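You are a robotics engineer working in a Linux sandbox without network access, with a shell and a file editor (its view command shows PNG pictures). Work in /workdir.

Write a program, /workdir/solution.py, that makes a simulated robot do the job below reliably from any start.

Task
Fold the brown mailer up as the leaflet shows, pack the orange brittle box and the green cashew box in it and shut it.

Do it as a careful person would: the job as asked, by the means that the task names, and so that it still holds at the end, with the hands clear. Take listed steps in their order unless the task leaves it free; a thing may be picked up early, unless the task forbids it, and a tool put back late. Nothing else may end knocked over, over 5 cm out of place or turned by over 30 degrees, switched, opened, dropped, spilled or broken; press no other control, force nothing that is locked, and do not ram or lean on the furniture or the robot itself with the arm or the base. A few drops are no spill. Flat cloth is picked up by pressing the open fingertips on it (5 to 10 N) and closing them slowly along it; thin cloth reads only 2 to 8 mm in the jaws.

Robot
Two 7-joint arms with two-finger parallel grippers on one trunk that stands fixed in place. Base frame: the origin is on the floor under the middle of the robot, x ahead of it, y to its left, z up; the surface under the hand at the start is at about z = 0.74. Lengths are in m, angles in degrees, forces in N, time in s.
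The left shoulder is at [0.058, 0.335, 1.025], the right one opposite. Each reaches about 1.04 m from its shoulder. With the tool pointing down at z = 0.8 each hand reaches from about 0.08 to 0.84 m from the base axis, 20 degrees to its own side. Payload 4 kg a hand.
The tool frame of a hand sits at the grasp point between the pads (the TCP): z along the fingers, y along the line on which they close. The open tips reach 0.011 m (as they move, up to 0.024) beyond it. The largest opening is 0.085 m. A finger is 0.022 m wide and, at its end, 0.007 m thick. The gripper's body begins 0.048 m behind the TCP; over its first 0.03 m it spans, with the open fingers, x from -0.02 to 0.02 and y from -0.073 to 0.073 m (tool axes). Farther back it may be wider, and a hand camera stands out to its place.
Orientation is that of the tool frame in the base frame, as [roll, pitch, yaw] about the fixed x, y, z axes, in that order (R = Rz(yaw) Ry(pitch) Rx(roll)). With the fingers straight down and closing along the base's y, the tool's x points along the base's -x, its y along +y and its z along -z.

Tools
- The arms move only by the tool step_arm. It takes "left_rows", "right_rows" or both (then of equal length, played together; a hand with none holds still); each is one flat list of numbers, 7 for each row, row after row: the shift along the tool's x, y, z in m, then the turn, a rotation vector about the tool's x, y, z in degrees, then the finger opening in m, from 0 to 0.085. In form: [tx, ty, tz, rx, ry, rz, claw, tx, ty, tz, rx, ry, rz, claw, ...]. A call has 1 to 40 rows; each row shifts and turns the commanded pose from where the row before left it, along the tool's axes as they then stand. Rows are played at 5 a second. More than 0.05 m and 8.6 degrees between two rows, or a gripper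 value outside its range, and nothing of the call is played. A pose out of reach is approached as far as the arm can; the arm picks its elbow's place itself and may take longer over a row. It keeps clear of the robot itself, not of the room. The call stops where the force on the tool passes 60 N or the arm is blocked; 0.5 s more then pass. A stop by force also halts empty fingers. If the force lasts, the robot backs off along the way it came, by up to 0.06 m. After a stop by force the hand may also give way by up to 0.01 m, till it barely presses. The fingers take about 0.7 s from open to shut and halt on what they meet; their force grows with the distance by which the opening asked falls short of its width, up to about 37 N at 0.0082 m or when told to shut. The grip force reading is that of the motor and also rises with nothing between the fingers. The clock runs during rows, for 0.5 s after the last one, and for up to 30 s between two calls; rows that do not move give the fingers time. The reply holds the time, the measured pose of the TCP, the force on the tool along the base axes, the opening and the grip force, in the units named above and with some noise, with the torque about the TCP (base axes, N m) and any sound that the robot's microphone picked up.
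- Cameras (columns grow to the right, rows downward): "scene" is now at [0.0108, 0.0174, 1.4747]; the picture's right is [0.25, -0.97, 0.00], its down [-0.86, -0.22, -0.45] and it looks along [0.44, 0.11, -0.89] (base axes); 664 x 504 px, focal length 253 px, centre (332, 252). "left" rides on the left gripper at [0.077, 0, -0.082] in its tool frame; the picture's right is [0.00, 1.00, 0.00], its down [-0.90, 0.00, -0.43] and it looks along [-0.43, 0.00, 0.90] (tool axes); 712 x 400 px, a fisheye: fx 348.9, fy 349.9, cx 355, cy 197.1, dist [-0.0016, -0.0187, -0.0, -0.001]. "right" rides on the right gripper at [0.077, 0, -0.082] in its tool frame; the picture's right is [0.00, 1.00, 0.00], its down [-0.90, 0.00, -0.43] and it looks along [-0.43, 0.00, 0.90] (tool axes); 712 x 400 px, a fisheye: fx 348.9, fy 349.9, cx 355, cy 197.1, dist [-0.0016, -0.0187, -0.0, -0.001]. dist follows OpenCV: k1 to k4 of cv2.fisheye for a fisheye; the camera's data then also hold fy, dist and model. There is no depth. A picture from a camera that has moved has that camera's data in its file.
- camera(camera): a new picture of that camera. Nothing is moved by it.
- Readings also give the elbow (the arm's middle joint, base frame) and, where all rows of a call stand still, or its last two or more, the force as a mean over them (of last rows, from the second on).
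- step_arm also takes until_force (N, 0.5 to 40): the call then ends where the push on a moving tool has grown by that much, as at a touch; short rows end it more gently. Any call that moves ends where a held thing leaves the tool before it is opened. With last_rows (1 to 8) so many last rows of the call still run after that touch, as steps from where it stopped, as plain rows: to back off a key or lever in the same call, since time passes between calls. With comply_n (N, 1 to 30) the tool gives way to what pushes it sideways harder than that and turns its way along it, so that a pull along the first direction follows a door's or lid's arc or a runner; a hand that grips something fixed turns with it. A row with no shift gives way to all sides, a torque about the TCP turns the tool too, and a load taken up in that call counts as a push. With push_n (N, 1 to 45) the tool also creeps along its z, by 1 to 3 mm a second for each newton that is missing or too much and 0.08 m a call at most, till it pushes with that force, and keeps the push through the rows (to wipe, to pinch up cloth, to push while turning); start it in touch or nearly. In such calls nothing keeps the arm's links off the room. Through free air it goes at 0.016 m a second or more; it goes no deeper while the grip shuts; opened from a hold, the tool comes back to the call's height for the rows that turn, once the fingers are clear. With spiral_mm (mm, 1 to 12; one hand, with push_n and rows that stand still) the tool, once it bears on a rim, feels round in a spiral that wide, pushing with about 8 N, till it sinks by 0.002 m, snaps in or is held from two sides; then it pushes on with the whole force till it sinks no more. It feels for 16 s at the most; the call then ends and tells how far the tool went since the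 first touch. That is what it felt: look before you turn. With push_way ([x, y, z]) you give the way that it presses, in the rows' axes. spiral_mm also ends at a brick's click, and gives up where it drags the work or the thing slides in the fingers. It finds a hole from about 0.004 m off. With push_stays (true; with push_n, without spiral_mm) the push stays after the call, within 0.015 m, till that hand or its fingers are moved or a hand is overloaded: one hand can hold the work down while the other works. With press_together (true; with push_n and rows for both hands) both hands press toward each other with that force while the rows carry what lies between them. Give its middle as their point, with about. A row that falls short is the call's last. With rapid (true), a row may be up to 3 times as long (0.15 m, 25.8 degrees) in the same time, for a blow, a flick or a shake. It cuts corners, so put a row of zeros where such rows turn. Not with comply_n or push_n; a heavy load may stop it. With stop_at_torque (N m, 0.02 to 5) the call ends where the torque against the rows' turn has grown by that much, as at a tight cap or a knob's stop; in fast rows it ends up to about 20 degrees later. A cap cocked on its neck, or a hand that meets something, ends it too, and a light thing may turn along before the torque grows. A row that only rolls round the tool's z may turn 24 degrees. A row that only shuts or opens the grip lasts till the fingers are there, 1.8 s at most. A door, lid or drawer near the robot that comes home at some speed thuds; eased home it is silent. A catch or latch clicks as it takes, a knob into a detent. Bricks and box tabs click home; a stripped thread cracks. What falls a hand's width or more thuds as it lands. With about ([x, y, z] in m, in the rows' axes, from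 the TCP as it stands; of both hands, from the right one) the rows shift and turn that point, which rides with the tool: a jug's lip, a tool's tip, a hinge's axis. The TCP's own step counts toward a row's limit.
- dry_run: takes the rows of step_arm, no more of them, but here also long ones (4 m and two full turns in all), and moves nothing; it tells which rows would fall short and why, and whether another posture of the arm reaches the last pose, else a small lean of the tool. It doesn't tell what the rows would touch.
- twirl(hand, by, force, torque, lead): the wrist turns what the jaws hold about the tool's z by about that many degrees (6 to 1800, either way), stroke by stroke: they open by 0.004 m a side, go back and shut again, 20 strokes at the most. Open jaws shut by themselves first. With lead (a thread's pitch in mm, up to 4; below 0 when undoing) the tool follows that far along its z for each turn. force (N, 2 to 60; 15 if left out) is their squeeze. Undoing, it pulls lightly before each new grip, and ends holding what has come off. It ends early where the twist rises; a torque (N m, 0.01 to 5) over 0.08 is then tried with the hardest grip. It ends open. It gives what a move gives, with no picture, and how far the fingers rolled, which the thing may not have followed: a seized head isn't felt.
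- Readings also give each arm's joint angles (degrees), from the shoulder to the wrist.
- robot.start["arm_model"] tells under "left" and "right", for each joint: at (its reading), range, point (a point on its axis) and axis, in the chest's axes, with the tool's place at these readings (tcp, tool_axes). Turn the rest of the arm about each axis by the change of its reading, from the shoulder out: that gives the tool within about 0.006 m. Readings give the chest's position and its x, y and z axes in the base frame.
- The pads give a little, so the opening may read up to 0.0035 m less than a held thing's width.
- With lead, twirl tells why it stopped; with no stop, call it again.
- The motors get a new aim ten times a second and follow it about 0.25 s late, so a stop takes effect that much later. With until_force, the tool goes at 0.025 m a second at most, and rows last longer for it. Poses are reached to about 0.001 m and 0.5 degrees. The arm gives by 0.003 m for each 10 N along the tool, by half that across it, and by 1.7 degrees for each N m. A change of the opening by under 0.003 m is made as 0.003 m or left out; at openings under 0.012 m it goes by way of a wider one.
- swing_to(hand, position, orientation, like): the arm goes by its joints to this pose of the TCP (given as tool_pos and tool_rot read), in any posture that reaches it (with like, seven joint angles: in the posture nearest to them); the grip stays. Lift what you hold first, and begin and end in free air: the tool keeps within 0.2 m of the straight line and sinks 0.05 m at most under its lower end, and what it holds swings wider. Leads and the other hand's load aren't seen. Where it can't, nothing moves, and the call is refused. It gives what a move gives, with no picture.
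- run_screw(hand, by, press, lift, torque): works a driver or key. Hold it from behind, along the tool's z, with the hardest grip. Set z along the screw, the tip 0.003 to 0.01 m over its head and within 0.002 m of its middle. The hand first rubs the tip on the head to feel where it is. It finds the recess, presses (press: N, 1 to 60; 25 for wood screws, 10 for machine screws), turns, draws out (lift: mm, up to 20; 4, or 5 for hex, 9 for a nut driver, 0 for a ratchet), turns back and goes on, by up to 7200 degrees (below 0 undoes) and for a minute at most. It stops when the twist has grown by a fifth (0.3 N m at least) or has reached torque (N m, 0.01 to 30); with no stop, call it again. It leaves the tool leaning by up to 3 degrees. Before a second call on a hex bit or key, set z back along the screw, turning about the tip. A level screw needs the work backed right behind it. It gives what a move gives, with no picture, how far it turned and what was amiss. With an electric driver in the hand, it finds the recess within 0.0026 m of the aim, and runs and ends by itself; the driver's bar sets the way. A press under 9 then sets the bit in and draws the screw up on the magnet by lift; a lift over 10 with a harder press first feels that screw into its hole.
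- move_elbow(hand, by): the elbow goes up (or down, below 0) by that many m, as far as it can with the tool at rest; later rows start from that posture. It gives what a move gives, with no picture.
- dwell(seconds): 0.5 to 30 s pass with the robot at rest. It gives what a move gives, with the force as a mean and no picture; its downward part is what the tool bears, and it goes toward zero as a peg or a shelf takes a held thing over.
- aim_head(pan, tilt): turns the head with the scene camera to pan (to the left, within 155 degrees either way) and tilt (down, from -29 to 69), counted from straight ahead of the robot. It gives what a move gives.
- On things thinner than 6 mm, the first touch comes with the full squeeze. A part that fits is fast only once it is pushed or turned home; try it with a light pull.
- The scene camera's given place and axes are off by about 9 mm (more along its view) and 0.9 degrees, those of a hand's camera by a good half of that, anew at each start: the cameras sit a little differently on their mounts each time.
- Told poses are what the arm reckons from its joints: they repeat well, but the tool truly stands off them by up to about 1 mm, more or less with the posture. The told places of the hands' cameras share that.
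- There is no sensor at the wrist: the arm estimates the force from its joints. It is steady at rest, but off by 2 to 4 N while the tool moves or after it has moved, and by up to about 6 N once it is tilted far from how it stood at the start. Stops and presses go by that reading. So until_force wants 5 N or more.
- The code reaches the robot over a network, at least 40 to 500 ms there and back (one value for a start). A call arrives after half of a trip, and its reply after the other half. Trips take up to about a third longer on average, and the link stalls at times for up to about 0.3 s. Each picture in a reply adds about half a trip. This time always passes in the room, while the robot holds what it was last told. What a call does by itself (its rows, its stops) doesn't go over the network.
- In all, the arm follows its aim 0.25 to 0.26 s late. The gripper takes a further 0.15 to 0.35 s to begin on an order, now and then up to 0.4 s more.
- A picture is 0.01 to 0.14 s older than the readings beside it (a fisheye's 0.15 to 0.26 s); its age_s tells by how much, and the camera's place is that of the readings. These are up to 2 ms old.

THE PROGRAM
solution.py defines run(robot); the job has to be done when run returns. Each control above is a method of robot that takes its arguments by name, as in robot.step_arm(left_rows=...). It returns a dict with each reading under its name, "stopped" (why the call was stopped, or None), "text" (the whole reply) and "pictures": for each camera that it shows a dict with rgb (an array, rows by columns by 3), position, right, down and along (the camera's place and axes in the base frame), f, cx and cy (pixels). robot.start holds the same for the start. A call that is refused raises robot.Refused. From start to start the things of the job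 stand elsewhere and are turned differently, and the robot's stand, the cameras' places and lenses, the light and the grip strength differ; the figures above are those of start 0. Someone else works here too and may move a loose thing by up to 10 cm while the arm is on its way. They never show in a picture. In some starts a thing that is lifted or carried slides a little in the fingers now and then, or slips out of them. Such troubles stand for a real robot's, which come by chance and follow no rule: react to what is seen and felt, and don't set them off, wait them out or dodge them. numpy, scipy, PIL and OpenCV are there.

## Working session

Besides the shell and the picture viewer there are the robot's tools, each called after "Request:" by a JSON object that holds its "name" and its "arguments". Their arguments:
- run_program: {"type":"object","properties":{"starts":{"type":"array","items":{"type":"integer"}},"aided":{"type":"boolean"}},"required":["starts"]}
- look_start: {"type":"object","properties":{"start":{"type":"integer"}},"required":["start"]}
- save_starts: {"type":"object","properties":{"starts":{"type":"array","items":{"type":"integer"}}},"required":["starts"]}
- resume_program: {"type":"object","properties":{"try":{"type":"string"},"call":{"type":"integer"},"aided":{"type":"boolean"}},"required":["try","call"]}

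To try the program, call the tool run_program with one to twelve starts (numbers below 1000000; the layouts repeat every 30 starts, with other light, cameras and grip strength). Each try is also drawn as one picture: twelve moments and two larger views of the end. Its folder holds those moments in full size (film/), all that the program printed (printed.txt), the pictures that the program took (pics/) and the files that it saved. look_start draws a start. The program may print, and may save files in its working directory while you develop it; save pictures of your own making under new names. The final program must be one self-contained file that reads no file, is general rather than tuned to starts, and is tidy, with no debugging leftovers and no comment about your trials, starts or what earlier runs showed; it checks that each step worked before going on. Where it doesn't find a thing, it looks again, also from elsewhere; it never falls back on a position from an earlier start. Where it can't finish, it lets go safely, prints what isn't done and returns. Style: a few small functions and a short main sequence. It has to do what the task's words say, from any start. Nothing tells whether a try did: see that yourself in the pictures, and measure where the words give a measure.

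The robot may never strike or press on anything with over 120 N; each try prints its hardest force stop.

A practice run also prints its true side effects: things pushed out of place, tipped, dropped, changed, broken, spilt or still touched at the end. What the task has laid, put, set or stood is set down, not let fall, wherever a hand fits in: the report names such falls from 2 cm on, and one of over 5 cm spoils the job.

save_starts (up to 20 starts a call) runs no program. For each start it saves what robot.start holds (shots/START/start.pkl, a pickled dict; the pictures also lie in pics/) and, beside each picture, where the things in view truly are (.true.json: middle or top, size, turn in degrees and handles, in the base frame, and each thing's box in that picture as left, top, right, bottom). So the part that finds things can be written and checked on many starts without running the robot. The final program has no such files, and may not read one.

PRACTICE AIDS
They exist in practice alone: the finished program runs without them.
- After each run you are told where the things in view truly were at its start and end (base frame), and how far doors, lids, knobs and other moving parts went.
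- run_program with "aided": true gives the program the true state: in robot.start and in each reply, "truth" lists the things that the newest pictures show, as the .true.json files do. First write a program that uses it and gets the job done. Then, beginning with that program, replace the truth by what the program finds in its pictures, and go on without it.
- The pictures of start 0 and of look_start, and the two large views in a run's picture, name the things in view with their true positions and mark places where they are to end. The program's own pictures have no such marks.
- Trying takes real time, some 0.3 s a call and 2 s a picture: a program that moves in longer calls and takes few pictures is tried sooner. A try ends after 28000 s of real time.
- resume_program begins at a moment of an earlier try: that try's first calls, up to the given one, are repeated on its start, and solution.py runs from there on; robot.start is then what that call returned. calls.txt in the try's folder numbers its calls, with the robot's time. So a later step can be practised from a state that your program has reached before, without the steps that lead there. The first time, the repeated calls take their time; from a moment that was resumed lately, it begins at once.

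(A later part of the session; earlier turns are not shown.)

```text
truly, at the start (base frame, m): brown mailer middle [0.441, -0.084, 0.741], turned -120.0 degrees; orange brittle box middle [0.44, 0.199, 0.749], turned -168.0 degrees; brown mailer inside top [0.444, -0.086, 0.743], turned -120.0 degrees; green cashew box middle [0.561, 0.258, 0.75], turned 78.0 degrees; brown mailer right back ear middle [0.455, -0.241, 0.741], turned to 0.0 degrees (shut 90.0, open 0.0); brown mailer back wall middle [0.521, -0.132, 0.741], turned to -0.0 degrees (shut 90.0, open 0.0); brown mailer right lid wing middle [0.542, -0.278, 0.741], turned to 0.0 degrees (shut 90.0, open 0.0); brown mailer lid middle [0.6, -0.178, 0.741], turned to -0.0 degrees (shut 90.0, open 0.0); brown mailer right outer wall middle [0.372, -0.201, 0.741], turned to 0.0 degrees (shut 90.0, open 0.0); brown mailer right wall top middle [0.355, -0.231, 0.741], turned to 0.0 degrees (shut 90.0, open 0.0); brown mailer tuck flap middle [0.675, -0.222, 0.741], turned to -0.0 degrees (shut 90.0, open 0.0); brown mailer right inner wall middle [0.337, -0.26, 0.741], turned to 0.0 degrees (shut 90.0, open 0.0); brown mailer left inner wall middle [0.545, 0.092, 0.741], turned to 0.0 degrees (shut 90.0, open 0.0); brown mailer left lid wing middle [0.659, -0.079, 0.741], turned to 0.0 degrees (shut 90.0, open 0.0); brown mailer left back ear middle [0.585, -0.021, 0.741], turned to 0.0 degrees (shut 90.0, open 0.0); brown mailer left wall top middle [0.527, 0.062, 0.741], turned to 0.0 degrees (shut 90.0, open 0.0)
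truly, at the end (base frame, m): brown mailer left wall top middle [0.44, -0.12, 0.805], turned to 90.1 degrees (shut 90.0, open 0.0); brown mailer right wall top middle [0.431, -0.32, 0.804], turned to 90.9 degrees (shut 90.0, open 0.0); brown mailer left outer wall middle [0.44, -0.116, 0.773], turned to 89.6 degrees (shut 90.0, open 0.0); brown mailer left lid wing middle [0.44, -0.128, 0.779], turned to 90.5 degrees (shut 90.0, open 0.0); brown mailer left inner wall middle [0.44, -0.124, 0.773], turned to 89.2 degrees (shut 90.0, open 0.0); brown mailer right outer wall middle [0.431, -0.323, 0.773], turned to 89.6 degrees (shut 90.0, open 0.0); brown mailer right lid wing middle [0.432, -0.311, 0.779], turned to 91.8 degrees (shut 90.0, open 0.0); brown mailer right inner wall middle [0.431, -0.316, 0.773], turned to 88.4 degrees (shut 90.0, open 0.0); brown mailer lid middle [0.436, -0.22, 0.802], turned to 91.0 degrees (shut 90.0, open 0.0); brown mailer front wall middle [0.374, -0.217, 0.773], turned to 89.2 degrees (shut 90.0, open 0.0); brown mailer tuck flap middle [0.377, -0.217, 0.772], turned to 88.6 degrees (shut 90.0, open 0.0); brown mailer back wall middle [0.496, -0.223, 0.773], turned to 91.2 degrees (shut 90.0, open 0.0)
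truly, parts that move: brown mailer right back ear turns from 90 (shut) to 0 (open) degrees: 0 at the start, -6.8 to 147.4 on the way, 89.6 at the end; brown mailer back wall turns from 90 (shut) to 0 (open) degrees: -0 at the start, -0 to 138.7 on the way, 91.2 at the end; brown mailer right lid wing turns from 90 (shut) to 0 (open) degrees: 0 at the start, 0 to 155 on the way, 91.8 at the end; brown mailer lid turns from 90 (shut) to 0 (open) degrees: -0 at the start, -3.3 to 91 on the way, 91 at the end; brown mailer right outer wall turns from 90 (shut) to 0 (open) degrees: 0 at the start, -3.9 to 90.5 on the way, 89.6 at the end; brown mailer right wall top turns from 90 (shut) to 0 (open) degrees: 0 at the start, -0.1 to 93.9 on the way, 90.9 at the end; brown mailer tuck flap turns from 90 (shut) to 0 (open) degrees: -0 at the start, -0 to 129.8 on the way, 88.6 at the end; brown mailer right inner wall turns from 90 (shut) to 0 (open) degrees: 0 at the start, 0 to 116.1 on the way, 88.4 at the end
The mailer is folded, packed and shut.

start 134: the program ran to its end; ended at 739 s after 303 calls; force stops 0; side effects: none; picture: runs/075_start134/film.png
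truly, at the start (base frame, m): brown mailer middle [0.467, -0.082, 0.741], turned -123.0 degrees; orange brittle box middle [0.425, 0.18, 0.749], turned 4.0 degrees; brown mailer inside top [0.471, -0.084, 0.743], turned -123.0 degrees; green cashew box middle [0.474, 0.287, 0.75], turned 61.0 degrees; brown mailer back wall middle [0.546, -0.133, 0.741], turned to -0.0 degrees (shut 90.0, open 0.0); brown mailer right back ear middle [0.475, -0.239, 0.741], turned to 0.0 degrees (shut 90.0, open 0.0); brown mailer lid middle [0.622, -0.182, 0.741], turned to -0.0 degrees (shut 90.0, open 0.0); brown mailer left front ear middle [0.459, 0.074, 0.741], turned to -0.0 degrees (shut 90.0, open 0.0); brown mailer right lid wing middle [0.561, -0.28, 0.741], turned to 0.0 degrees (shut 90.0, open 0.0); brown mailer right outer wall middle [0.394, -0.196, 0.741], turned to 0.0 degrees (shut 90.0, open 0.0); brown mailer left inner wall middle [0.578, 0.089, 0.741], turned to 0.0 degrees (shut 90.0, open 0.0); brown mailer left wall top middle [0.559, 0.06, 0.741], turned to 0.0 degrees (shut 90.0, open 0.0); brown mailer left back ear middle [0.613, -0.025, 0.741], turned to 0.0 degrees (shut 90.0, open 0.0); brown mailer right wall top middle [0.375, -0.225, 0.741], turned to 0.0 degrees (shut 90.0, open 0.0); brown mailer left lid wing middle [0.686, -0.086, 0.741], turned to 0.0 degrees (shut 90.0, open 0.0); brown mailer front wall middle [0.389, -0.032, 0.741], turned to 0.0 degrees (shut 90.0, open 0.0)
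truly, at the end (base frame, m): brown mailer left wall top middle [0.437, -0.124, 0.805], turned to 89.8 degrees (shut 90.0, open 0.0); brown mailer right wall top middle [0.439, -0.325, 0.805], turned to 90.4 degrees (shut 90.0, open 0.0); brown mailer left outer wall middle [0.437, -0.121, 0.773], turned to 89.6 degrees (shut 90.0, open 0.0); brown mailer right outer wall middle [0.439, -0.328, 0.773], turned to 89.6 degrees (shut 90.0, open 0.0); brown mailer left lid wing middle [0.438, -0.133, 0.779], turned to 90.9 degrees (shut 90.0, open 0.0); brown mailer left inner wall middle [0.437, -0.128, 0.774], turned to 89.6 degrees (shut 90.0, open 0.0); brown mailer right lid wing middle [0.439, -0.316, 0.779], turned to 91.0 degrees (shut 90.0, open 0.0); brown mailer right inner wall middle [0.439, -0.321, 0.773], turned to 89.0 degrees (shut 90.0, open 0.0); brown mailer lid middle [0.439, -0.224, 0.802], turned to 91.0 degrees (shut 90.0, open 0.0); brown mailer front wall middle [0.376, -0.225, 0.773], turned to 89.2 degrees (shut 90.0, open 0.0); brown mailer tuck flap middle [0.379, -0.225, 0.772], turned to 88.6 degrees (shut 90.0, open 0.0); brown mailer back wall middle [0.499, -0.224, 0.773], turned to 91.2 degrees (shut 90.0, open 0.0)
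truly, parts that move: brown mailer back wall turns from 90 (shut) to 0 (open) degrees: -0 at the start, -0 to 140 on the way, 91.2 at the end; brown mailer right back ear turns from 90 (shut) to 0 (open) degrees: 0 at the start, -10.3 to 147 on the way, 89.6 at the end; brown mailer lid turns from 90 (shut) to 0 (open) degrees: -0 at the start, -2.9 to 91 on the way, 91 at the end; brown mailer left front ear turns from 90 (shut) to 0 (open) degrees: -0 at the start, -4.6 to 149.2 on the way, 89.5 at the end; brown mailer right lid wing turns from 90 (shut) to 0 (open) degrees: 0 at the start, 0 to 154 on the way, 91 at the end; brown mailer right outer wall turns from 90 (shut) to 0 (open) degrees: 0 at the start, 0 to 90.4 on the way, 89.6 at the end; brown mailer left inner wall turns from 90 (shut) to 0 (open) degrees: 0 at the start, -0.1 to 134.4 on the way, 89.6 at the end; brown mailer left wall top turns from 90 (shut) to 0 (open) degrees: 0 at the start, 0 to 91.4 on the way, 89.8 at the end
The mailer is folded, packed and shut.
```

```bash
cd /workdir && for d in runs/075_*; do echo == $d; grep -v "^stop" $d/stops.txt | cut -c1-130; done
```

```text
== runs/075_start134
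seat right (6,) 3.6s locked=False heard='click, click'
seat right (6, 3, 0, 14) 2.8s locked=True heard='click, click'
ok right side wall t=381.6 box=[ 0.49  -0.215] 270.4 back=87 front=88 right outer=89 right inner=89 right top=91
seat left (6,) 1.7s locked=True heard='click, click'
ok left side wall t=464.8 box=[ 0.436 -0.221] -90.6 back=89 front=89 left outer=89 left inner=89 left top=91
== runs/075_start139
seat right (6,) 1.8s locked=True heard='click, click'
ok right side wall t=407.5 box=[ 0.491 -0.212] 269.7 back=89 front=88 right outer=88 right inner=89 right top=91
seat left (6,) 4.3s locked=False heard=''
seat left (6, 3, 0, 14) 3.0s locked=True heard='click, click'
ok left side wall t=503.4 box=[ 0.432 -0.219] -91.1 back=89 front=89 left outer=89 left inner=89 left top=91
== runs/075_start140
seat right (6,) 1.5s locked=True heard='click, click'
ok right side wall t=347.9 box=[ 0.488 -0.214] 271.1 back=90 front=88 right outer=89 right inner=89 right top=91
seat left (6,) 1.6s locked=True heard='click, click'
ok left side wall t=428.1 box=[ 0.435 -0.222] -89.0 back=90 front=89 left outer=89 left inner=89 left top=91
FAILED green box t=485.9 box=[ 0.435 -0.222] -89.1 
== runs/075_start141
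seat right (6,) 1.7s locked=True heard='click, click'
ok right side wall t=394.1 box=[ 0.489 -0.217] 270.9 back=89 front=88 right outer=88 right inner=89 right top=91
seat left (6,) 3.9s locked=False heard=''
seat left (6, 3, 0, 14) 3.2s locked=True heard='click, click'
ok left side wall t=491.3 box=[ 0.434 -0.221] -91.3 back=90 front=89 left outer=89 left inner=89 left top=91
== runs/075_start142
seat right (6,) 1.8s locked=True heard='click, click'
ok right side wall t=488.2 box=[ 0.493 -0.22 ] 1710.1 back=89 front=88 right outer=90 right inner=89 right top=91
seat left (6,) 1.9s locked=True heard='click, click'
ok left side wall t=602.2 box=[ 0.437 -0.222] -90.7 back=90 front=89 left outer=90 left inner=89 left top=91
== runs/075_start145
seat right (6,) 1.6s locked=True heard='click, click'
ok right side wall t=374.7 box=[ 0.493 -0.217] 630.7 back=89 front=88 right outer=89 right inner=89 right top=91
FORCE t=413.8 step_arm ['play:391', 'move:358', 'lift_side:643', 'attempt:936', 'attempt:987'] stopped in row 4 (right hand): the 
seat left (6,) 1.6s locked=True heard='click, click'
ok left side wall t=458.2 box=[ 0.435 -0.219] -90.3 back=89 front=89 left outer=89 left inner=89 left top=91
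== runs/075_start146
seat right (6,) 1.9s locked=True heard='click, click'
ok right side wall t=432.2 box=[ 0.491 -0.219] 269.7 back=87 front=88 right outer=89 right inner=89 right top=91
seat left (6,) 2.1s locked=True heard='click, click'
ok left side wall t=535.5 box=[ 0.438 -0.221] -90.9 back=89 front=89 left outer=89 left inner=89 left top=91
== runs/075_start147
seat right (6,) 1.6s locked=True heard='click, click'
ok right side wall t=359.7 box=[ 0.489 -0.217] 270.2 back=89 front=87 right outer=89 right inner=89 right top=91
seat left (6,) 1.6s locked=True heard='click, click'
ok left side wall t=443.9 box=[ 0.436 -0.222] -90.7 back=90 front=89 left outer=89 left inner=89 left top=91
== runs/075_start148
seat right (6,) 1.5s locked=True heard='click, click'
ok right side wall t=358.2 box=[ 0.496 -0.216] 270.6 back=90 front=87 right outer=89 right inner=89 right top=91
seat left (6,) 4.3s locked=False heard=''
seat left (6, 3, 0, 14) 11.5s locked=True heard='click, click'
ok left side wall t=452.2 box=[ 0.433 -0.223] -91.3 back=89 front=89 left outer=89 left inner=89 left top=91
== runs/075_start149
seat right (6,) 1.6s locked=True heard='click, click'
ok right side wall t=361.5 box=[ 0.492 -0.214] 270.5 back=89 front=87 right outer=89 right inner=89 right top=91
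seat left (6,) 4.1s locked=False heard=''
seat left (6, 3, 0, 14) 3.2s locked=True heard='click, click'
ok left side wall t=447.3 box=[ 0.436 -0.219] -92.1 back=89 front=89 left outer=89 left inner=89 left top=91
```

```bash
cd /workdir && cat build.sh && ./build.sh && grep -n "_log\|stops.txt" solution.py; wc solution.py; tail -60 solution.py; diff -r src keep/src_075 && echo same
```

```text
#!/bin/bash
# ./build.sh            final
# ./build.sh dbg [LAST|-] [RUNDIR FIRST]
cd /workdir
cat src/[a-y]_*.py > solution.py
if [ "$1" = dbg ]; then
  cat src/z_dbg.py >> solution.py
  python3 - "$2" "$3" "$4" >> solution.py <<'P'
import sys,pickle
last,run,first=sys.argv[1:4]
print('LAST =',repr(last if last not in ('','-') else None)); print('FIRST =',repr(first or None))
if first:
    s=pickle.load(open(f'runs/{run}/states.pkl','rb'))[first]; print('STATE =',repr(s)); print('resume at call',s['call'],file=sys.stderr)
P
fi
python3 smoke.py | tail -3
The mailer is folded, packed and shut.
smoke ok 194
  964  5906 44236 solution.py

    def side(A, H, place):
        outer, top, inner = (f'{A.name} {part}' for part in ('outer', 'top', 'inner'))
        return (step(f'{A.name} side lifted', place, {outer: 20, inner: 17}, lift_side, A, H),
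                step(f'{A.name} side wall', place, {outer: 90, top: 91, inner: 89, 'back': 90, 'front': 90},
                     fold_side, A, H, check=lambda: A in rig.locked and folded(rig, {outer: 90})))

    def carton(colour):
        return step(f'{colour} box', TRAY, {}, pack, rig, colour, check=lambda: colour in rig.packed)
    return [step('blank measured', WORK, {}, calibrate, rig, check=lambda: rig.calibrated),
            step('back wall lifted', WORK, {'back': 16, 'right back ear': 10}, lift_wall, R, L, 'back'),
            step('back wall', WORK, {'back': 78}, fold_back_wall, R, L),
            step('front wall lifted', WORK, {'front': 16}, lift_wall, R, L, 'front'),
            step('front wall', WORK, {'front': 78}, fold_front_wall, R, L, check=partial(folded, rig, {'front': 82})),
            ears(R, L), ears(L, R), *side(R, L, SIDE), *side(L, R, TRAY),
            carton('orange'), carton('green'),
            step('tuck flap', TRAY, {'flap': 78}, fold_flap, R, L, check=partial(folded, rig, {'flap': 45})),
            step('right wing', TRAY, {'right wing': 91}, fold_wing, R, L),
            step('left wing', TRAY, {'left wing': 91}, fold_wing, L, R),
            step('lid tucked in', TRAY, {'lid': 87, 'flap': 90}, shut_lid, R, L),
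            step('lid pressed home', None, {'lid': 90}, press_lid, R)]


def folded(rig, angles):
    return all(rig.angles.get(panel, 0) > max(angle - 9, angle / 2) for panel, angle in angles.items())


def attempt(rig, step):
    """Do a step and look whether it worked."""
    bring(rig, step.place or rig.box)
    try:
        step.act()
    except (Trouble, rig.robot.Refused) as trouble:
        print(f'{step.name}: {trouble}')
        let_go(rig)
    look(rig, step.angles)
    return step.check()


def run(robot):
    rig = Rig(robot)
    steps, done, failures = plan(rig), 0, []
    try:
        get_ready(rig)
        look(rig)
        while done < len(steps):
            if attempt(rig, steps[done]):
                done += 1
                continue
            failures.append(done)
            if failures.count(done) == 5:
                raise Trouble(f'{steps[done].name} failed five times')
            if done and not steps[done - 1].check():
                done -= 1
        print('The mailer is folded, packed and shut.')
    except (Trouble, robot.Refused) as trouble:
        with suppress(Trouble, robot.Refused):
            let_go(rig)
            park(rig, *rig.hands)
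        print(f'Stopped: {trouble}. Not done: {", ".join(step.name for step in steps[done:])}.')
same
```

```bash
cd /workdir && sed -n 1,480p solution.py
```

```text
"""Fold the mailer, pack the two small boxes in it and shut it.

Places on the mailer are (u, v, z) in mm: u to the right, v toward the lid, z up from the table.
"""
import re
from collections import namedtuple
from contextlib import suppress
from functools import partial

import cv2
import numpy as np
from scipy import ndimage
from scipy.optimize import least_squares
from scipy.spatial.transform import Rotation as Rot

TABLE = 0.740
CARD = 2.7
CARTONS = {'orange': (95, 45, 18), 'green': (80, 50, 20)}
DOWN = np.diag([-1.0, 1.0, -1.0])


class Trouble(Exception):
    """A step did not work."""


# ---------------------------------------------------------------- geometry

def rot(axis, deg):
    return Rot.from_euler(axis, deg, degrees=True).as_matrix()


def cs(deg):
    return np.cos(np.radians(deg)), np.sin(np.radians(deg))


def reach(w):
    """How far the fingertips stand beyond the TCP at the opening w (both in m)."""
    return 0.011 + np.sqrt(0.0575 ** 2 - (w / 2 - 0.0057) ** 2) - 0.044


def tool(cam, to=0, lean=0):
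    """Fingers down with the camera toward the bearing `cam`; the wrist leans by `lean` toward the bearing `to`."""
    return rot('z', to) @ rot('y', lean) @ rot('z', cam - to + 180) @ DOWN


class Frame:
    """A place and a turn on the table."""

    def __init__(self, x, y, yaw):
        self.o, self.yaw, self.R = np.array([x, y, TABLE]), yaw, rot('z', yaw)

    def point(self, p):
        return self.o + np.asarray(p, float) @ self.R.T / 1000

    def local(self, point):
        return (point - self.o) @ self.R * 1000

    def turn_to(self, other):
        return (other.yaw - self.yaw + 180) % 360 - 180

    def near(self, other, mm, degrees):
        return np.linalg.norm(self.local(other.o)) < mm and abs(self.turn_to(other)) < degrees

    def pose(self, tip, R, w=0.0, side=0):
        """The tool's pose with its tip (side 0) or one pad's tip (side 1 or -1) at `tip`."""
        R = self.R @ R
        return self.point(tip) - R @ [0, side * w / 2, reach(w)], R, w


# ---------------------------------------------------------------- the mailer's blank

def blank_panels():
    """For each panel: its parent, a point and the direction of its crease, and its outline."""
    def both_halves(half):
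        return half + [(-u, v) for u, v in half[::-1]]
    panels = {
        'base': (None, None, None, both_halves([(103.3, -61.5), (103.3, 61.5)])),
        'front': ('base', (0, -61.5), (-1, 0), both_halves([(100, -61.5), (100, -124.4)])),
        'back': ('base', (0, 61.5), (1, 0), both_halves([(100, 61.5), (100, 124.5)])),
        'lid': ('back', (0, 124.5), (1, 0), both_halves([(92.5, 124.5), (92.5, 244)])),
        'flap': ('lid', (0, 244), (1, 0), both_halves([(87.5, 244), (87.5, 287), (81, 296.5), (71, 301)])),
    }
    ear = [(100, 64.5), (155, 64.5), (157.4, 69), (157.4, 107), (133, 120.4), (100, 123)]
    inner = [(173.1, 59.3), (234.6, 56), (234.6, 45), (237, 41.5), (237, 23), (234.6, 18.5)]
    for side, s in (('right', 1), ('left', -1)):
        for name, parent, outline in (
                ('back ear', 'back', ear),
                ('front ear', 'front', [(u, -v) for u, v in ear]),
                ('wing', 'lid', [(91.8, 127.5), (99, 128.2), (110, 133.4), (120, 141.5), (128, 150), (138, 164),
                                 (146, 178), (146, 218.7), (91.8, 238.3)]),
                ('outer', 'base', [(103.3, -62.5), (166.2, -63), (166.2, 63), (103.3, 62.5)]),
                ('top', side + ' outer', [(166.2, -60), (173.1, -60), (173.1, 60), (166.2, 60)]),
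                ('inner', side + ' top', inner + [(u, -v) for u, v in inner[::-1]])):
            panels[f'{side} {name}'] = (parent, (s * outline[0][0], 0), (0, -s), [(s * u, v) for u, v in outline])
    return panels


PANELS = blank_panels()


def placements(angles):
    """The turn and shift that take each panel's middle plane from the flat blank to its folded place."""
    placed = {'base': (np.eye(3), np.array([0, 0, CARD / 2]))}
    for name, (parent, point, axis, _) in PANELS.items():
        if parent:
            Q = cv2.Rodrigues(np.radians(angles.get(name, 0)) * np.array([*axis, 0.0]))[0]
            (R, t), point = placed[parent], np.array([*point, 0.0])
            placed[name] = R @ Q, R @ (point - Q @ point) + t
    return placed


def spot(panel, u, v, angles, face=-1):
    """Place and normal of the outside (face -1) or inside (face 1) of a panel at (u, v) of the flat blank."""
    R, t = placements(angles)[panel]
    return R @ [u, v, face * CARD / 2] + t, face * R[:, 2]


def rim_points(outline, low, high, pitch):
    """Points along an outline, once at each of two heights."""
    corners = np.array(outline, float)
    points = np.vstack([np.linspace(a, b, int(np.linalg.norm(b - a) / pitch) + 1, endpoint=False)
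                        for a, b in zip(corners, np.roll(corners, -1, 0))])
    return np.array([np.c_[points, np.full(len(points), z)] for z in (low, high)])


RIMS = {name: rim_points(panel[3], -CARD / 2, CARD / 2, 5) for name, panel in PANELS.items()}


def mailer_shape(frame, angles):
    """The rims of both faces of every panel, in the base frame."""
    return [frame.point(RIMS[name] @ R.T + t) for name, (R, t) in placements(angles).items()]


def carton_shape(colour, floor=0.0):
    """Like mailer_shape, for the small box of that colour lying at the height `floor`."""
    length, width, height = CARTONS[colour]
    corners = np.array([(1, -1), (1, 1), (-1, 1), (-1, -1)]) * [length / 2, width / 2]
    rims = rim_points(corners, floor, floor + height, 3)
    return lambda frame, angles: [frame.point(rims)]


# ---------------------------------------------------------------- vision

class View:
    """A picture, with the colours of its pixels counted from the table's."""

    def __init__(self, name, picture, mounts):
        self.name, self.data, self.mounts = name, picture, mounts
        self.axes = np.array([picture[key] for key in ('right', 'down', 'along')])
        rgb = cv2.GaussianBlur(picture['rgb'].astype(np.float32), (0, 0), 0.7) + 6
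        tint = np.log(rgb[..., :2] / rgb[..., 2:])
        top = table_grid(0.32, 0.75, -0.55, 0.4, 0.01)
        seen = self.sample(tint, top)[self.sample(rgb[..., 1], top) > 50]
        table = np.median(seen[seen[:, 0] < np.percentile(seen[:, 0], 20) + 0.15], 0)
        red, green = (tint - table.astype(np.float32)).transpose(2, 0, 1)
        dark = (rgb.max(2) < 0.4 * np.median(self.sample(rgb[..., 0], top))).astype(np.uint8)
        self.size, self.clear = red.shape, 1 - cv2.dilate(cv2.erode(dark, np.ones((5, 5))), np.ones((15, 15)))
        self.colours = {'brown': np.clip((red - 0.1) / 0.3, 0, 1) * (red < 1.0),
                        'orange': without_print(np.clip((red - green - 0.33) / 0.14, 0, 1)),
                        'green': without_print(np.clip((green - red - 0.06) / 0.14, 0, 1))}

    def project(self, points):
        """Pixels of base-frame points. The mount corrects the told pose: the camera's shift and turn, the arm's shift."""
        mount, c = self.mounts[self.name], self.data
        turn = cv2.Rodrigues(np.radians(mount[3:6]))[0]
        p = (points - c['position'] - np.r_[mount[6:], 0] / 1000) @ (turn @ self.axes).T + mount[:3] / 1000
        r = np.hypot(p[..., 0], p[..., 1]) + 1e-9
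        angle = np.arctan2(r, p[..., 2])
        if c.get('model') == 'fisheye':
            angle = np.minimum(angle, 1.4)
            radius = angle * np.polyval([*c['dist'][::-1], 1], angle ** 2)
        else:
            radius = np.tan(np.minimum(angle, 1.4))
        return p[..., :2] * (radius / r)[..., None] * [c['f'], c.get('fy', c['f'])] + [c['cx'], c['cy']]

    def sample(self, image, points):
        return lookup(image, self.project(points))

    def silhouette(self, outlines):
        mask = np.zeros(self.size, np.uint8)
        for faces in outlines:
            for face in self.project(faces):
                cv2.fillPoly(mask, [np.round(face * 16).astype(np.int32)], 1, shift=4)
        return mask.astype(np.float32)

    def outline(self, outlines):
        """The rim points that stand against the background: their numbers, pixels and outward normals."""
        pixels = [self.project(faces) for faces in outlines]
        normals = []
        for faces in pixels:
            rim = faces.mean(0)
            along = np.roll(rim, -1, 0) - np.roll(rim, 1, 0)
            n = along[:, ::-1] * [1, -1] / (np.linalg.norm(along, axis=1, keepdims=True) + 1e-9)
            normals.append(n * np.sign((n * (rim - rim.mean(0))).sum()))
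        pixels, normals = np.concatenate(pixels, 1), np.vstack(normals)
        face = ((pixels[1] - pixels[0]) * normals).sum(1) > 0
        number = np.arange(len(face)) + face * len(face)
        pixels = pixels.reshape(-1, 2)[number]
        beyond = pixels[:, None] + normals[:, None] * np.c_[[2, 3.5, 5]]
        free = lookup(self.clear - self.silhouette(outlines), beyond).min(1) > 0.9
        return number[free], pixels[free], normals[free]

    def edges(self, colour, pixels, normals, span):
        """How far along each normal the colour ends, within `span` pixels; NaN where no such edge shows."""
        steps = np.arange(-span - 2.5, span + 3)
        profile = lookup(self.colours[colour], pixels[:, None] + normals[:, None] * steps[:, None], np.nan)
        windows = np.lib.stride_tricks.sliding_window_view(profile, 6, axis=1)
        drop = np.nan_to_num(windows @ [1, 1, 1, -1, -1, -1] / 3)
        best = np.argmax(drop - 0.2 * np.abs(np.arange(-span, span + 1)) / span, 1)
        window = windows[np.arange(len(best)), best]
        level = (window - window[:, 5:]) / np.maximum(window[:, :1] - window[:, 5:], 0.1)
        return np.where(drop[np.arange(len(best)), best] > 0.45, best - span + np.clip(level, 0, 1).sum(1) - 3, np.nan)


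def without_print(colour):
    """A colour's map with the holes filled that lettering leaves in it."""
    return np.maximum(colour, ndimage.binary_erosion(ndimage.binary_fill_holes(colour > 0.5), iterations=2))


def lookup(image, pixels, outside=0):
    pixels = pixels.astype(np.float32)
    if not pixels.size:
        return np.zeros(pixels.shape[:-1], np.float32)
    return cv2.remap(image, pixels[..., 0], pixels[..., 1], cv2.INTER_LINEAR, borderValue=outside)


def table_grid(x0, x1, y0, y1, pitch, z=0.0):
    x, y = np.meshgrid(np.arange(x0, x1, pitch), np.arange(y0, y1, pitch), indexing='ij')
    return np.dstack([x, y, np.full(x.shape, TABLE + z)])


def search(view, colour, shape, frame, angles, turns, height=0.0):
    """The place and turn at which the shape's silhouette best covers its colour, anywhere on the table."""
    pitch = 0.005
    grid = table_grid(-0.2, 1.3, -0.85, 0.65, pitch, height / 1000)
    seen = view.sample(2 * view.colours[colour] - 1, grid)
    spectrum, half = np.fft.rfft2(seen), np.array(seen.shape) // 2
    best = (-np.inf, frame)
    for turn in turns:
        cover = view.sample(view.silhouette(shape(Frame(*frame.o[:2], frame.yaw + turn), angles)), grid)
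        score = np.fft.fftshift(np.fft.irfft2(spectrum * np.fft.rfft2(cover).conj(), seen.shape))
        shift = np.unravel_index(score.argmax(), score.shape) - half
        if score.max() > best[0]:
            best = score.max(), Frame(*(frame.o[:2] + shift * pitch), frame.yaw + turn)
    return best[1]


def fit(views, colour, shape, frame, angles, calibrate=False):
    """Fit the place, the turn and the fold angles to the colour's edges, and on request the cameras' mounts.

    Gives the share of the outline that was found, the frame and the angles.
    """
    cameras = sorted({view.name for view in views}) if calibrate else []
    prior = np.r_[frame.o[:2] * 1000, frame.yaw, list(angles.values()), np.zeros(8 * len(cameras))]
    spread = np.r_[100, 100, 30, np.full(len(angles), 2.0), np.tile([3, 3, 3, 0.4, 0.4, 0.4, 0.3, 0.3], len(cameras))]

    def unpack(x):
        views[0].mounts.update(zip(cameras, x[3 + len(angles):].reshape(-1, 8)))
        return Frame(x[0] / 1000, x[1] / 1000, x[2]), dict(zip(angles, x[3:]))

    def misfit(x, matches, scale):
        points = np.concatenate(shape(*unpack(x)), 1).reshape(-1, 3)
        gaps = np.concatenate([((view.project(points[number]) - target) * normals).sum(1)
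                               for view, number, target, normals in matches])
        return np.r_[gaps / (1 + (gaps / scale) ** 2) ** 0.25, (x - prior) / spread]

    x = prior.copy()
    for span in (16, 12, 8, 5, 3, 3):
        outlines, matches, offsets = shape(*unpack(x)), [], []
        for view in views:
            number, pixels, normals = view.outline(outlines)
            offset = view.edges(colour, pixels, normals, span)
            found = ~np.isnan(offset)
            matches.append((view, number[found], (pixels + normals * offset[:, None])[found], normals[found]))
            offsets += list(offset)
        x = least_squares(misfit, x, args=(matches, span / 6), x_scale=spread, max_nfev=6).x
    return np.nansum(np.clip(2 - np.abs(offsets) / 1.7, 0, 1)) / max(len(offsets), 30), *unpack(x)


# ---------------------------------------------------------------- motion

# Where the mailer lies for the front and back walls, for the right side wall, and for the rest.
WORK, SIDE, TRAY = Frame(0.45, -0.23, -90), Frame(0.487, -0.22, -90), Frame(0.435, -0.22, -90)
PARK = Frame(0.46, -0.225, -90)


def between(a, b, t):
    """The pose at the share t of the way from a to b."""
    turn = Rot.from_matrix(a[1].T @ b[1]).as_rotvec()
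    return a[0] + t * (b[0] - a[0]), a[1] @ Rot.from_rotvec(t * turn).as_matrix(), a[2] + t * (b[2] - a[2])


def apart(a, b):
    """The distance (m) and the angle (degrees) between two poses."""
    return np.array([np.linalg.norm(b[0] - a[0]), np.degrees(Rot.from_matrix(a[1].T @ b[1]).magnitude())])


def split(paths, step):
    """Cut the hands' paths into rows that the arms can play: for each row, a pose for each hand."""
    rows = [{hand: hand.aim for hand in paths}]
    for i in range(max(map(len, paths.values()))):
        legs = {hand: (rows[-1][hand], path[min(i, len(path) - 1)]) for hand, path in paths.items()}
        count = max(int(np.ceil((apart(*leg) / [step, 8.4]).max())) for leg in legs.values())
        for t in np.linspace(0, 1, max(count, 1) + 1)[1:]:
            rows.append({hand: between(*leg, t) for hand, leg in legs.items()})
    return rows[1:]


class Hand:
    """One hand. Places (mm) and bearings are given as for the right hand; the left hand mirrors them."""

    def __init__(self, rig, name, sign):
        self.rig, self.name, self.sign = rig, name, sign
        self.aim = self.measured()

    def read(self, what):
        return np.array(self.rig.last[f'{self.name}_{what}'])

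    def measured(self):
        return self.read('tool_pos'), rot('xyz', self.read('tool_rot')), min(float(self.read('width')), 0.085)

    def tip(self):
        """Where the fingertips are on the mailer."""
        p, R, w = self.measured()
        return self.rig.box.local(p + R[:, 2] * reach(w))

    def at(self, tip, cam=270, to=0, lean=0, w=0, side=0, spin=0, frame=None):
        """The pose with the tip at `tip`; see tool and Frame.pose. `spin` then turns it about the u axis."""
        if self.sign < 0:
            cam, to = 180 - cam, 180 - to
        R = rot('x', spin) @ tool(cam, to, lean)
        return (frame or self.rig.box).pose(np.multiply(tip, [self.sign, 1, 1]), R, w / 1000, self.sign * side)

    def touch(self, place, normal, cam, to, lean, gap=0):
        """The pose in which the shut fingertips touch a face of the card."""
        return self.at(place + normal * (gap + np.abs(normal @ tool(cam, to, lean)) @ [11, 7, 0]), cam, to, lean)

    def row(self, pose):
        """The numbers of the row that leads from the commanded pose to this one."""
        (p, R, _), self.aim = self.aim, pose
        turn = Rot.from_matrix(R.T @ pose[1]).as_rotvec(degrees=True)
        return [float(x) for x in (*(pose[0] - p) @ R, *turn, np.clip(pose[2], 0, 0.085))]

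    def bearing(self, R):
        """The camera's bearing, counted without a jump over the wrist's range of roll."""
        R = rot('z', 90) @ R
        x = Rot.align_vectors([[0, 0, -1]], [R[:, 2]])[0].apply(R[:, 0])
        return (np.degrees(np.arctan2(x[1], self.sign * x[0])) + 45) % 360 - 45

    def route(self, goal, height):
        """Up to `height` (mm), across, and down to `goal`."""
        a, b = ((np.r_[p[:2], max(p[2], TABLE + height / 1000)], R, w) for p, R, w in (self.aim, goal))
        start, end = self.bearing(a[1]), self.bearing(b[1])
        rolls = [(between(a, b, t)[0], tool(self.sign * (start + t * (end - start) - 90)), b[2]) for t in (1 / 3, 2 / 3)]
        return [a, *rolls * bool(abs(end - start) > 120), b, goal]

    def move(self, *poses, **options):
        return self.rig.play({self: poses}, **options)

    def go(self, goal, height):
        self.move(*self.route(goal, height), step=0.045)

    def holds(self, low, high):
        return low <= 1000 * self.read('width') <= high

    def expect_grip(self, low, high, what):
        if not self.holds(low, high):
            raise Trouble(f'the {self.name} hand does not hold {what}')


class Rig:
    """The robot, and the mailer as it was last seen."""

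    def __init__(self, robot):
        self.robot, self.last = robot, robot.start
        self.hands = self.left, self.right = Hand(self, 'left', -1), Hand(self, 'right', 1)
        self.mounts = {name: np.zeros(8) for name in ('scene', 'left', 'right')}
        self.box, self.angles, self.calibrated = WORK, {}, False
        self.busy, self.heard, self.locked, self.packed = [], '', set(), {}

    def do(self, control, **arguments):
        self.last = getattr(self.robot, control)(**arguments)
        self.heard += self.last.get('heard', '')

    def play(self, paths, step=0.03, **options):
        """Move hands together, each through its list of poses. Tells whether a touch ended the move."""
        rows, self.busy, jolts = split(paths, step), list(paths), 0
        while rows:
            goals = {hand: hand.aim for hand in self.hands}
            numbers = {hand.name + '_rows': [x for row in rows[:40] for x in hand.row(row[hand])] for hand in rows[0]}
            self.do('step_arm', **numbers, **options)
            why = self.last['stopped'] or ''
            short = 'hand out of reach' in self.last['text']
            for hand in self.hands if why else rows[0] if short else ():
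                hand.aim = *hand.measured()[:2], hand.aim[2]
            overloaded = 'blocked' in why or 'passed its limit' in why
            jolts += overloaded
            holder = any(f'({hand.name} hand)' in why for hand in self.hands if hand not in paths)
            if 'left the tool' in why or overloaded and holder and jolts < 3:
                rows = rows[max(int((re.findall(r'row (\d+)', why) or [len(rows[:40])])[0]) - 1, 0):]
                rows = split({hand: [row.get(hand, goals[hand]) for row in rows] for hand in self.hands}, step)
            elif short or overloaded:
                raise Trouble(why or 'a hand could not reach its place')
            elif why:
                return True
            else:
                rows = rows[40:]
        return False

    def views(self, *cameras):
        return [View(name, self.robot.camera(camera=name)['pictures'][name], self.mounts) for name in cameras]


def park(rig, *hands, tip=(185, -50, 140), cam=270, lean=10):
    """Take hands to where they are clear of the mailer and their cameras see it."""
    rig.play({hand: hand.route(hand.at(tip, cam, 0, lean, frame=PARK), 110) for hand in hands}, step=0.045)
    for hand in hands:
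        if apart(hand.aim, hand.measured())[0] > 0.0025:
            hand.aim = *hand.measured()[:2], 0.0


def raise_elbow(rig):
    """Bring the left elbow in over the arm, away from the room's side wall."""
    if rig.left.read('elbow')[1] > 0.24:
        rig.do('move_elbow', hand='left', by=0.2)


def lean_in(hand, goal):
    """Go to a pose that leans outward by stages, since the elbow swings out on the way."""
    for share in (0.4, 0.5, 1):
        hand.move(between(hand.aim, goal, share), step=0.045)
        raise_elbow(hand.rig)


def get_ready(rig):
    """Bring both arms into the posture that leaves their wrists room to roll, and aim the head at the table."""
    rig.play({hand: [(np.r_[hand.aim[0][:2], 1.09], hand.aim[1], 0.0)] for hand in rig.hands})
    for hand, y, posture in ((rig.left, 0.15, [20, 25, -10, 85, 5, 70, 150]), (rig.right, -0.25, [-20, 30, -55, 90, 28, 72, 140])):
        hand.aim = np.array([0.44, y, 1.09]), DOWN, 0.0
        rig.do('swing_to', hand=hand.name, position=list(hand.aim[0]), orientation=[180, 0, 180], like=posture)
    rig.do('aim_head', pan=-8, tilt=57)


def let_go(rig):
    """Open the fingers a little and draw the hands back along them, the one that was moving first."""
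    for hand in sorted(rig.hands, key=lambda hand: hand not in rig.busy):
        p, R, w = hand.measured()
        w = min(w + 0.012, 0.085) if w > 0.002 else 0.0
        hand.move(*[(p, R, w)] * 3, (p - 0.07 * R[:, 2], R, w))


# ---------------------------------------------------------------- finding and squaring up the mailer

def find_mailer(rig, views, guesses):
    """The best fit among the guessed fold angles: near the last known place or, failing that, anywhere."""
    def best(frame):
        fits = [fit(views, 'brown', mailer_shape, frame, angles, not rig.calibrated) for angles in guesses]
        return max(fits, key=lambda f: f[0] + 0.02 * (f is fits[0]))
    found = best(rig.box) if rig.calibrated else (0,)
    if found[0] < 0.75:
        frame = search(views[0], 'brown', mailer_shape, rig.box, guesses[0], range(0, 360, 5))
        found = max(found, best(frame), key=lambda f: f[0])
    return found


def look(rig, change=()):
    """Find the mailer's place and fold angles; it may have taken on the angles in `change`, fully or in part."""
    guesses = [{**rig.angles, **{panel: np.interp(share, [0, 1], [rig.angles.get(panel, 0), change[panel]])
                                 for panel in change}} for share in ((1, 0.55, 0) if change else (1,))]
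    for tip in ((185, -50, 140), (185, -110, 200), (240, -80, 250)):
        park(rig, *rig.hands, tip=tip)
        share, box, angles = find_mailer(rig, rig.views('scene', 'left', 'right'), guesses)
        if share > 0.5:
            rig.box, rig.angles = box, angles
            return raise_elbow(rig)
    raise Trouble('the mailer was not found')


def drag(rig, place):
    """Slide the blank under two fingertips toward a place; a long turn is made in strokes, clear of the table's edges."""
```

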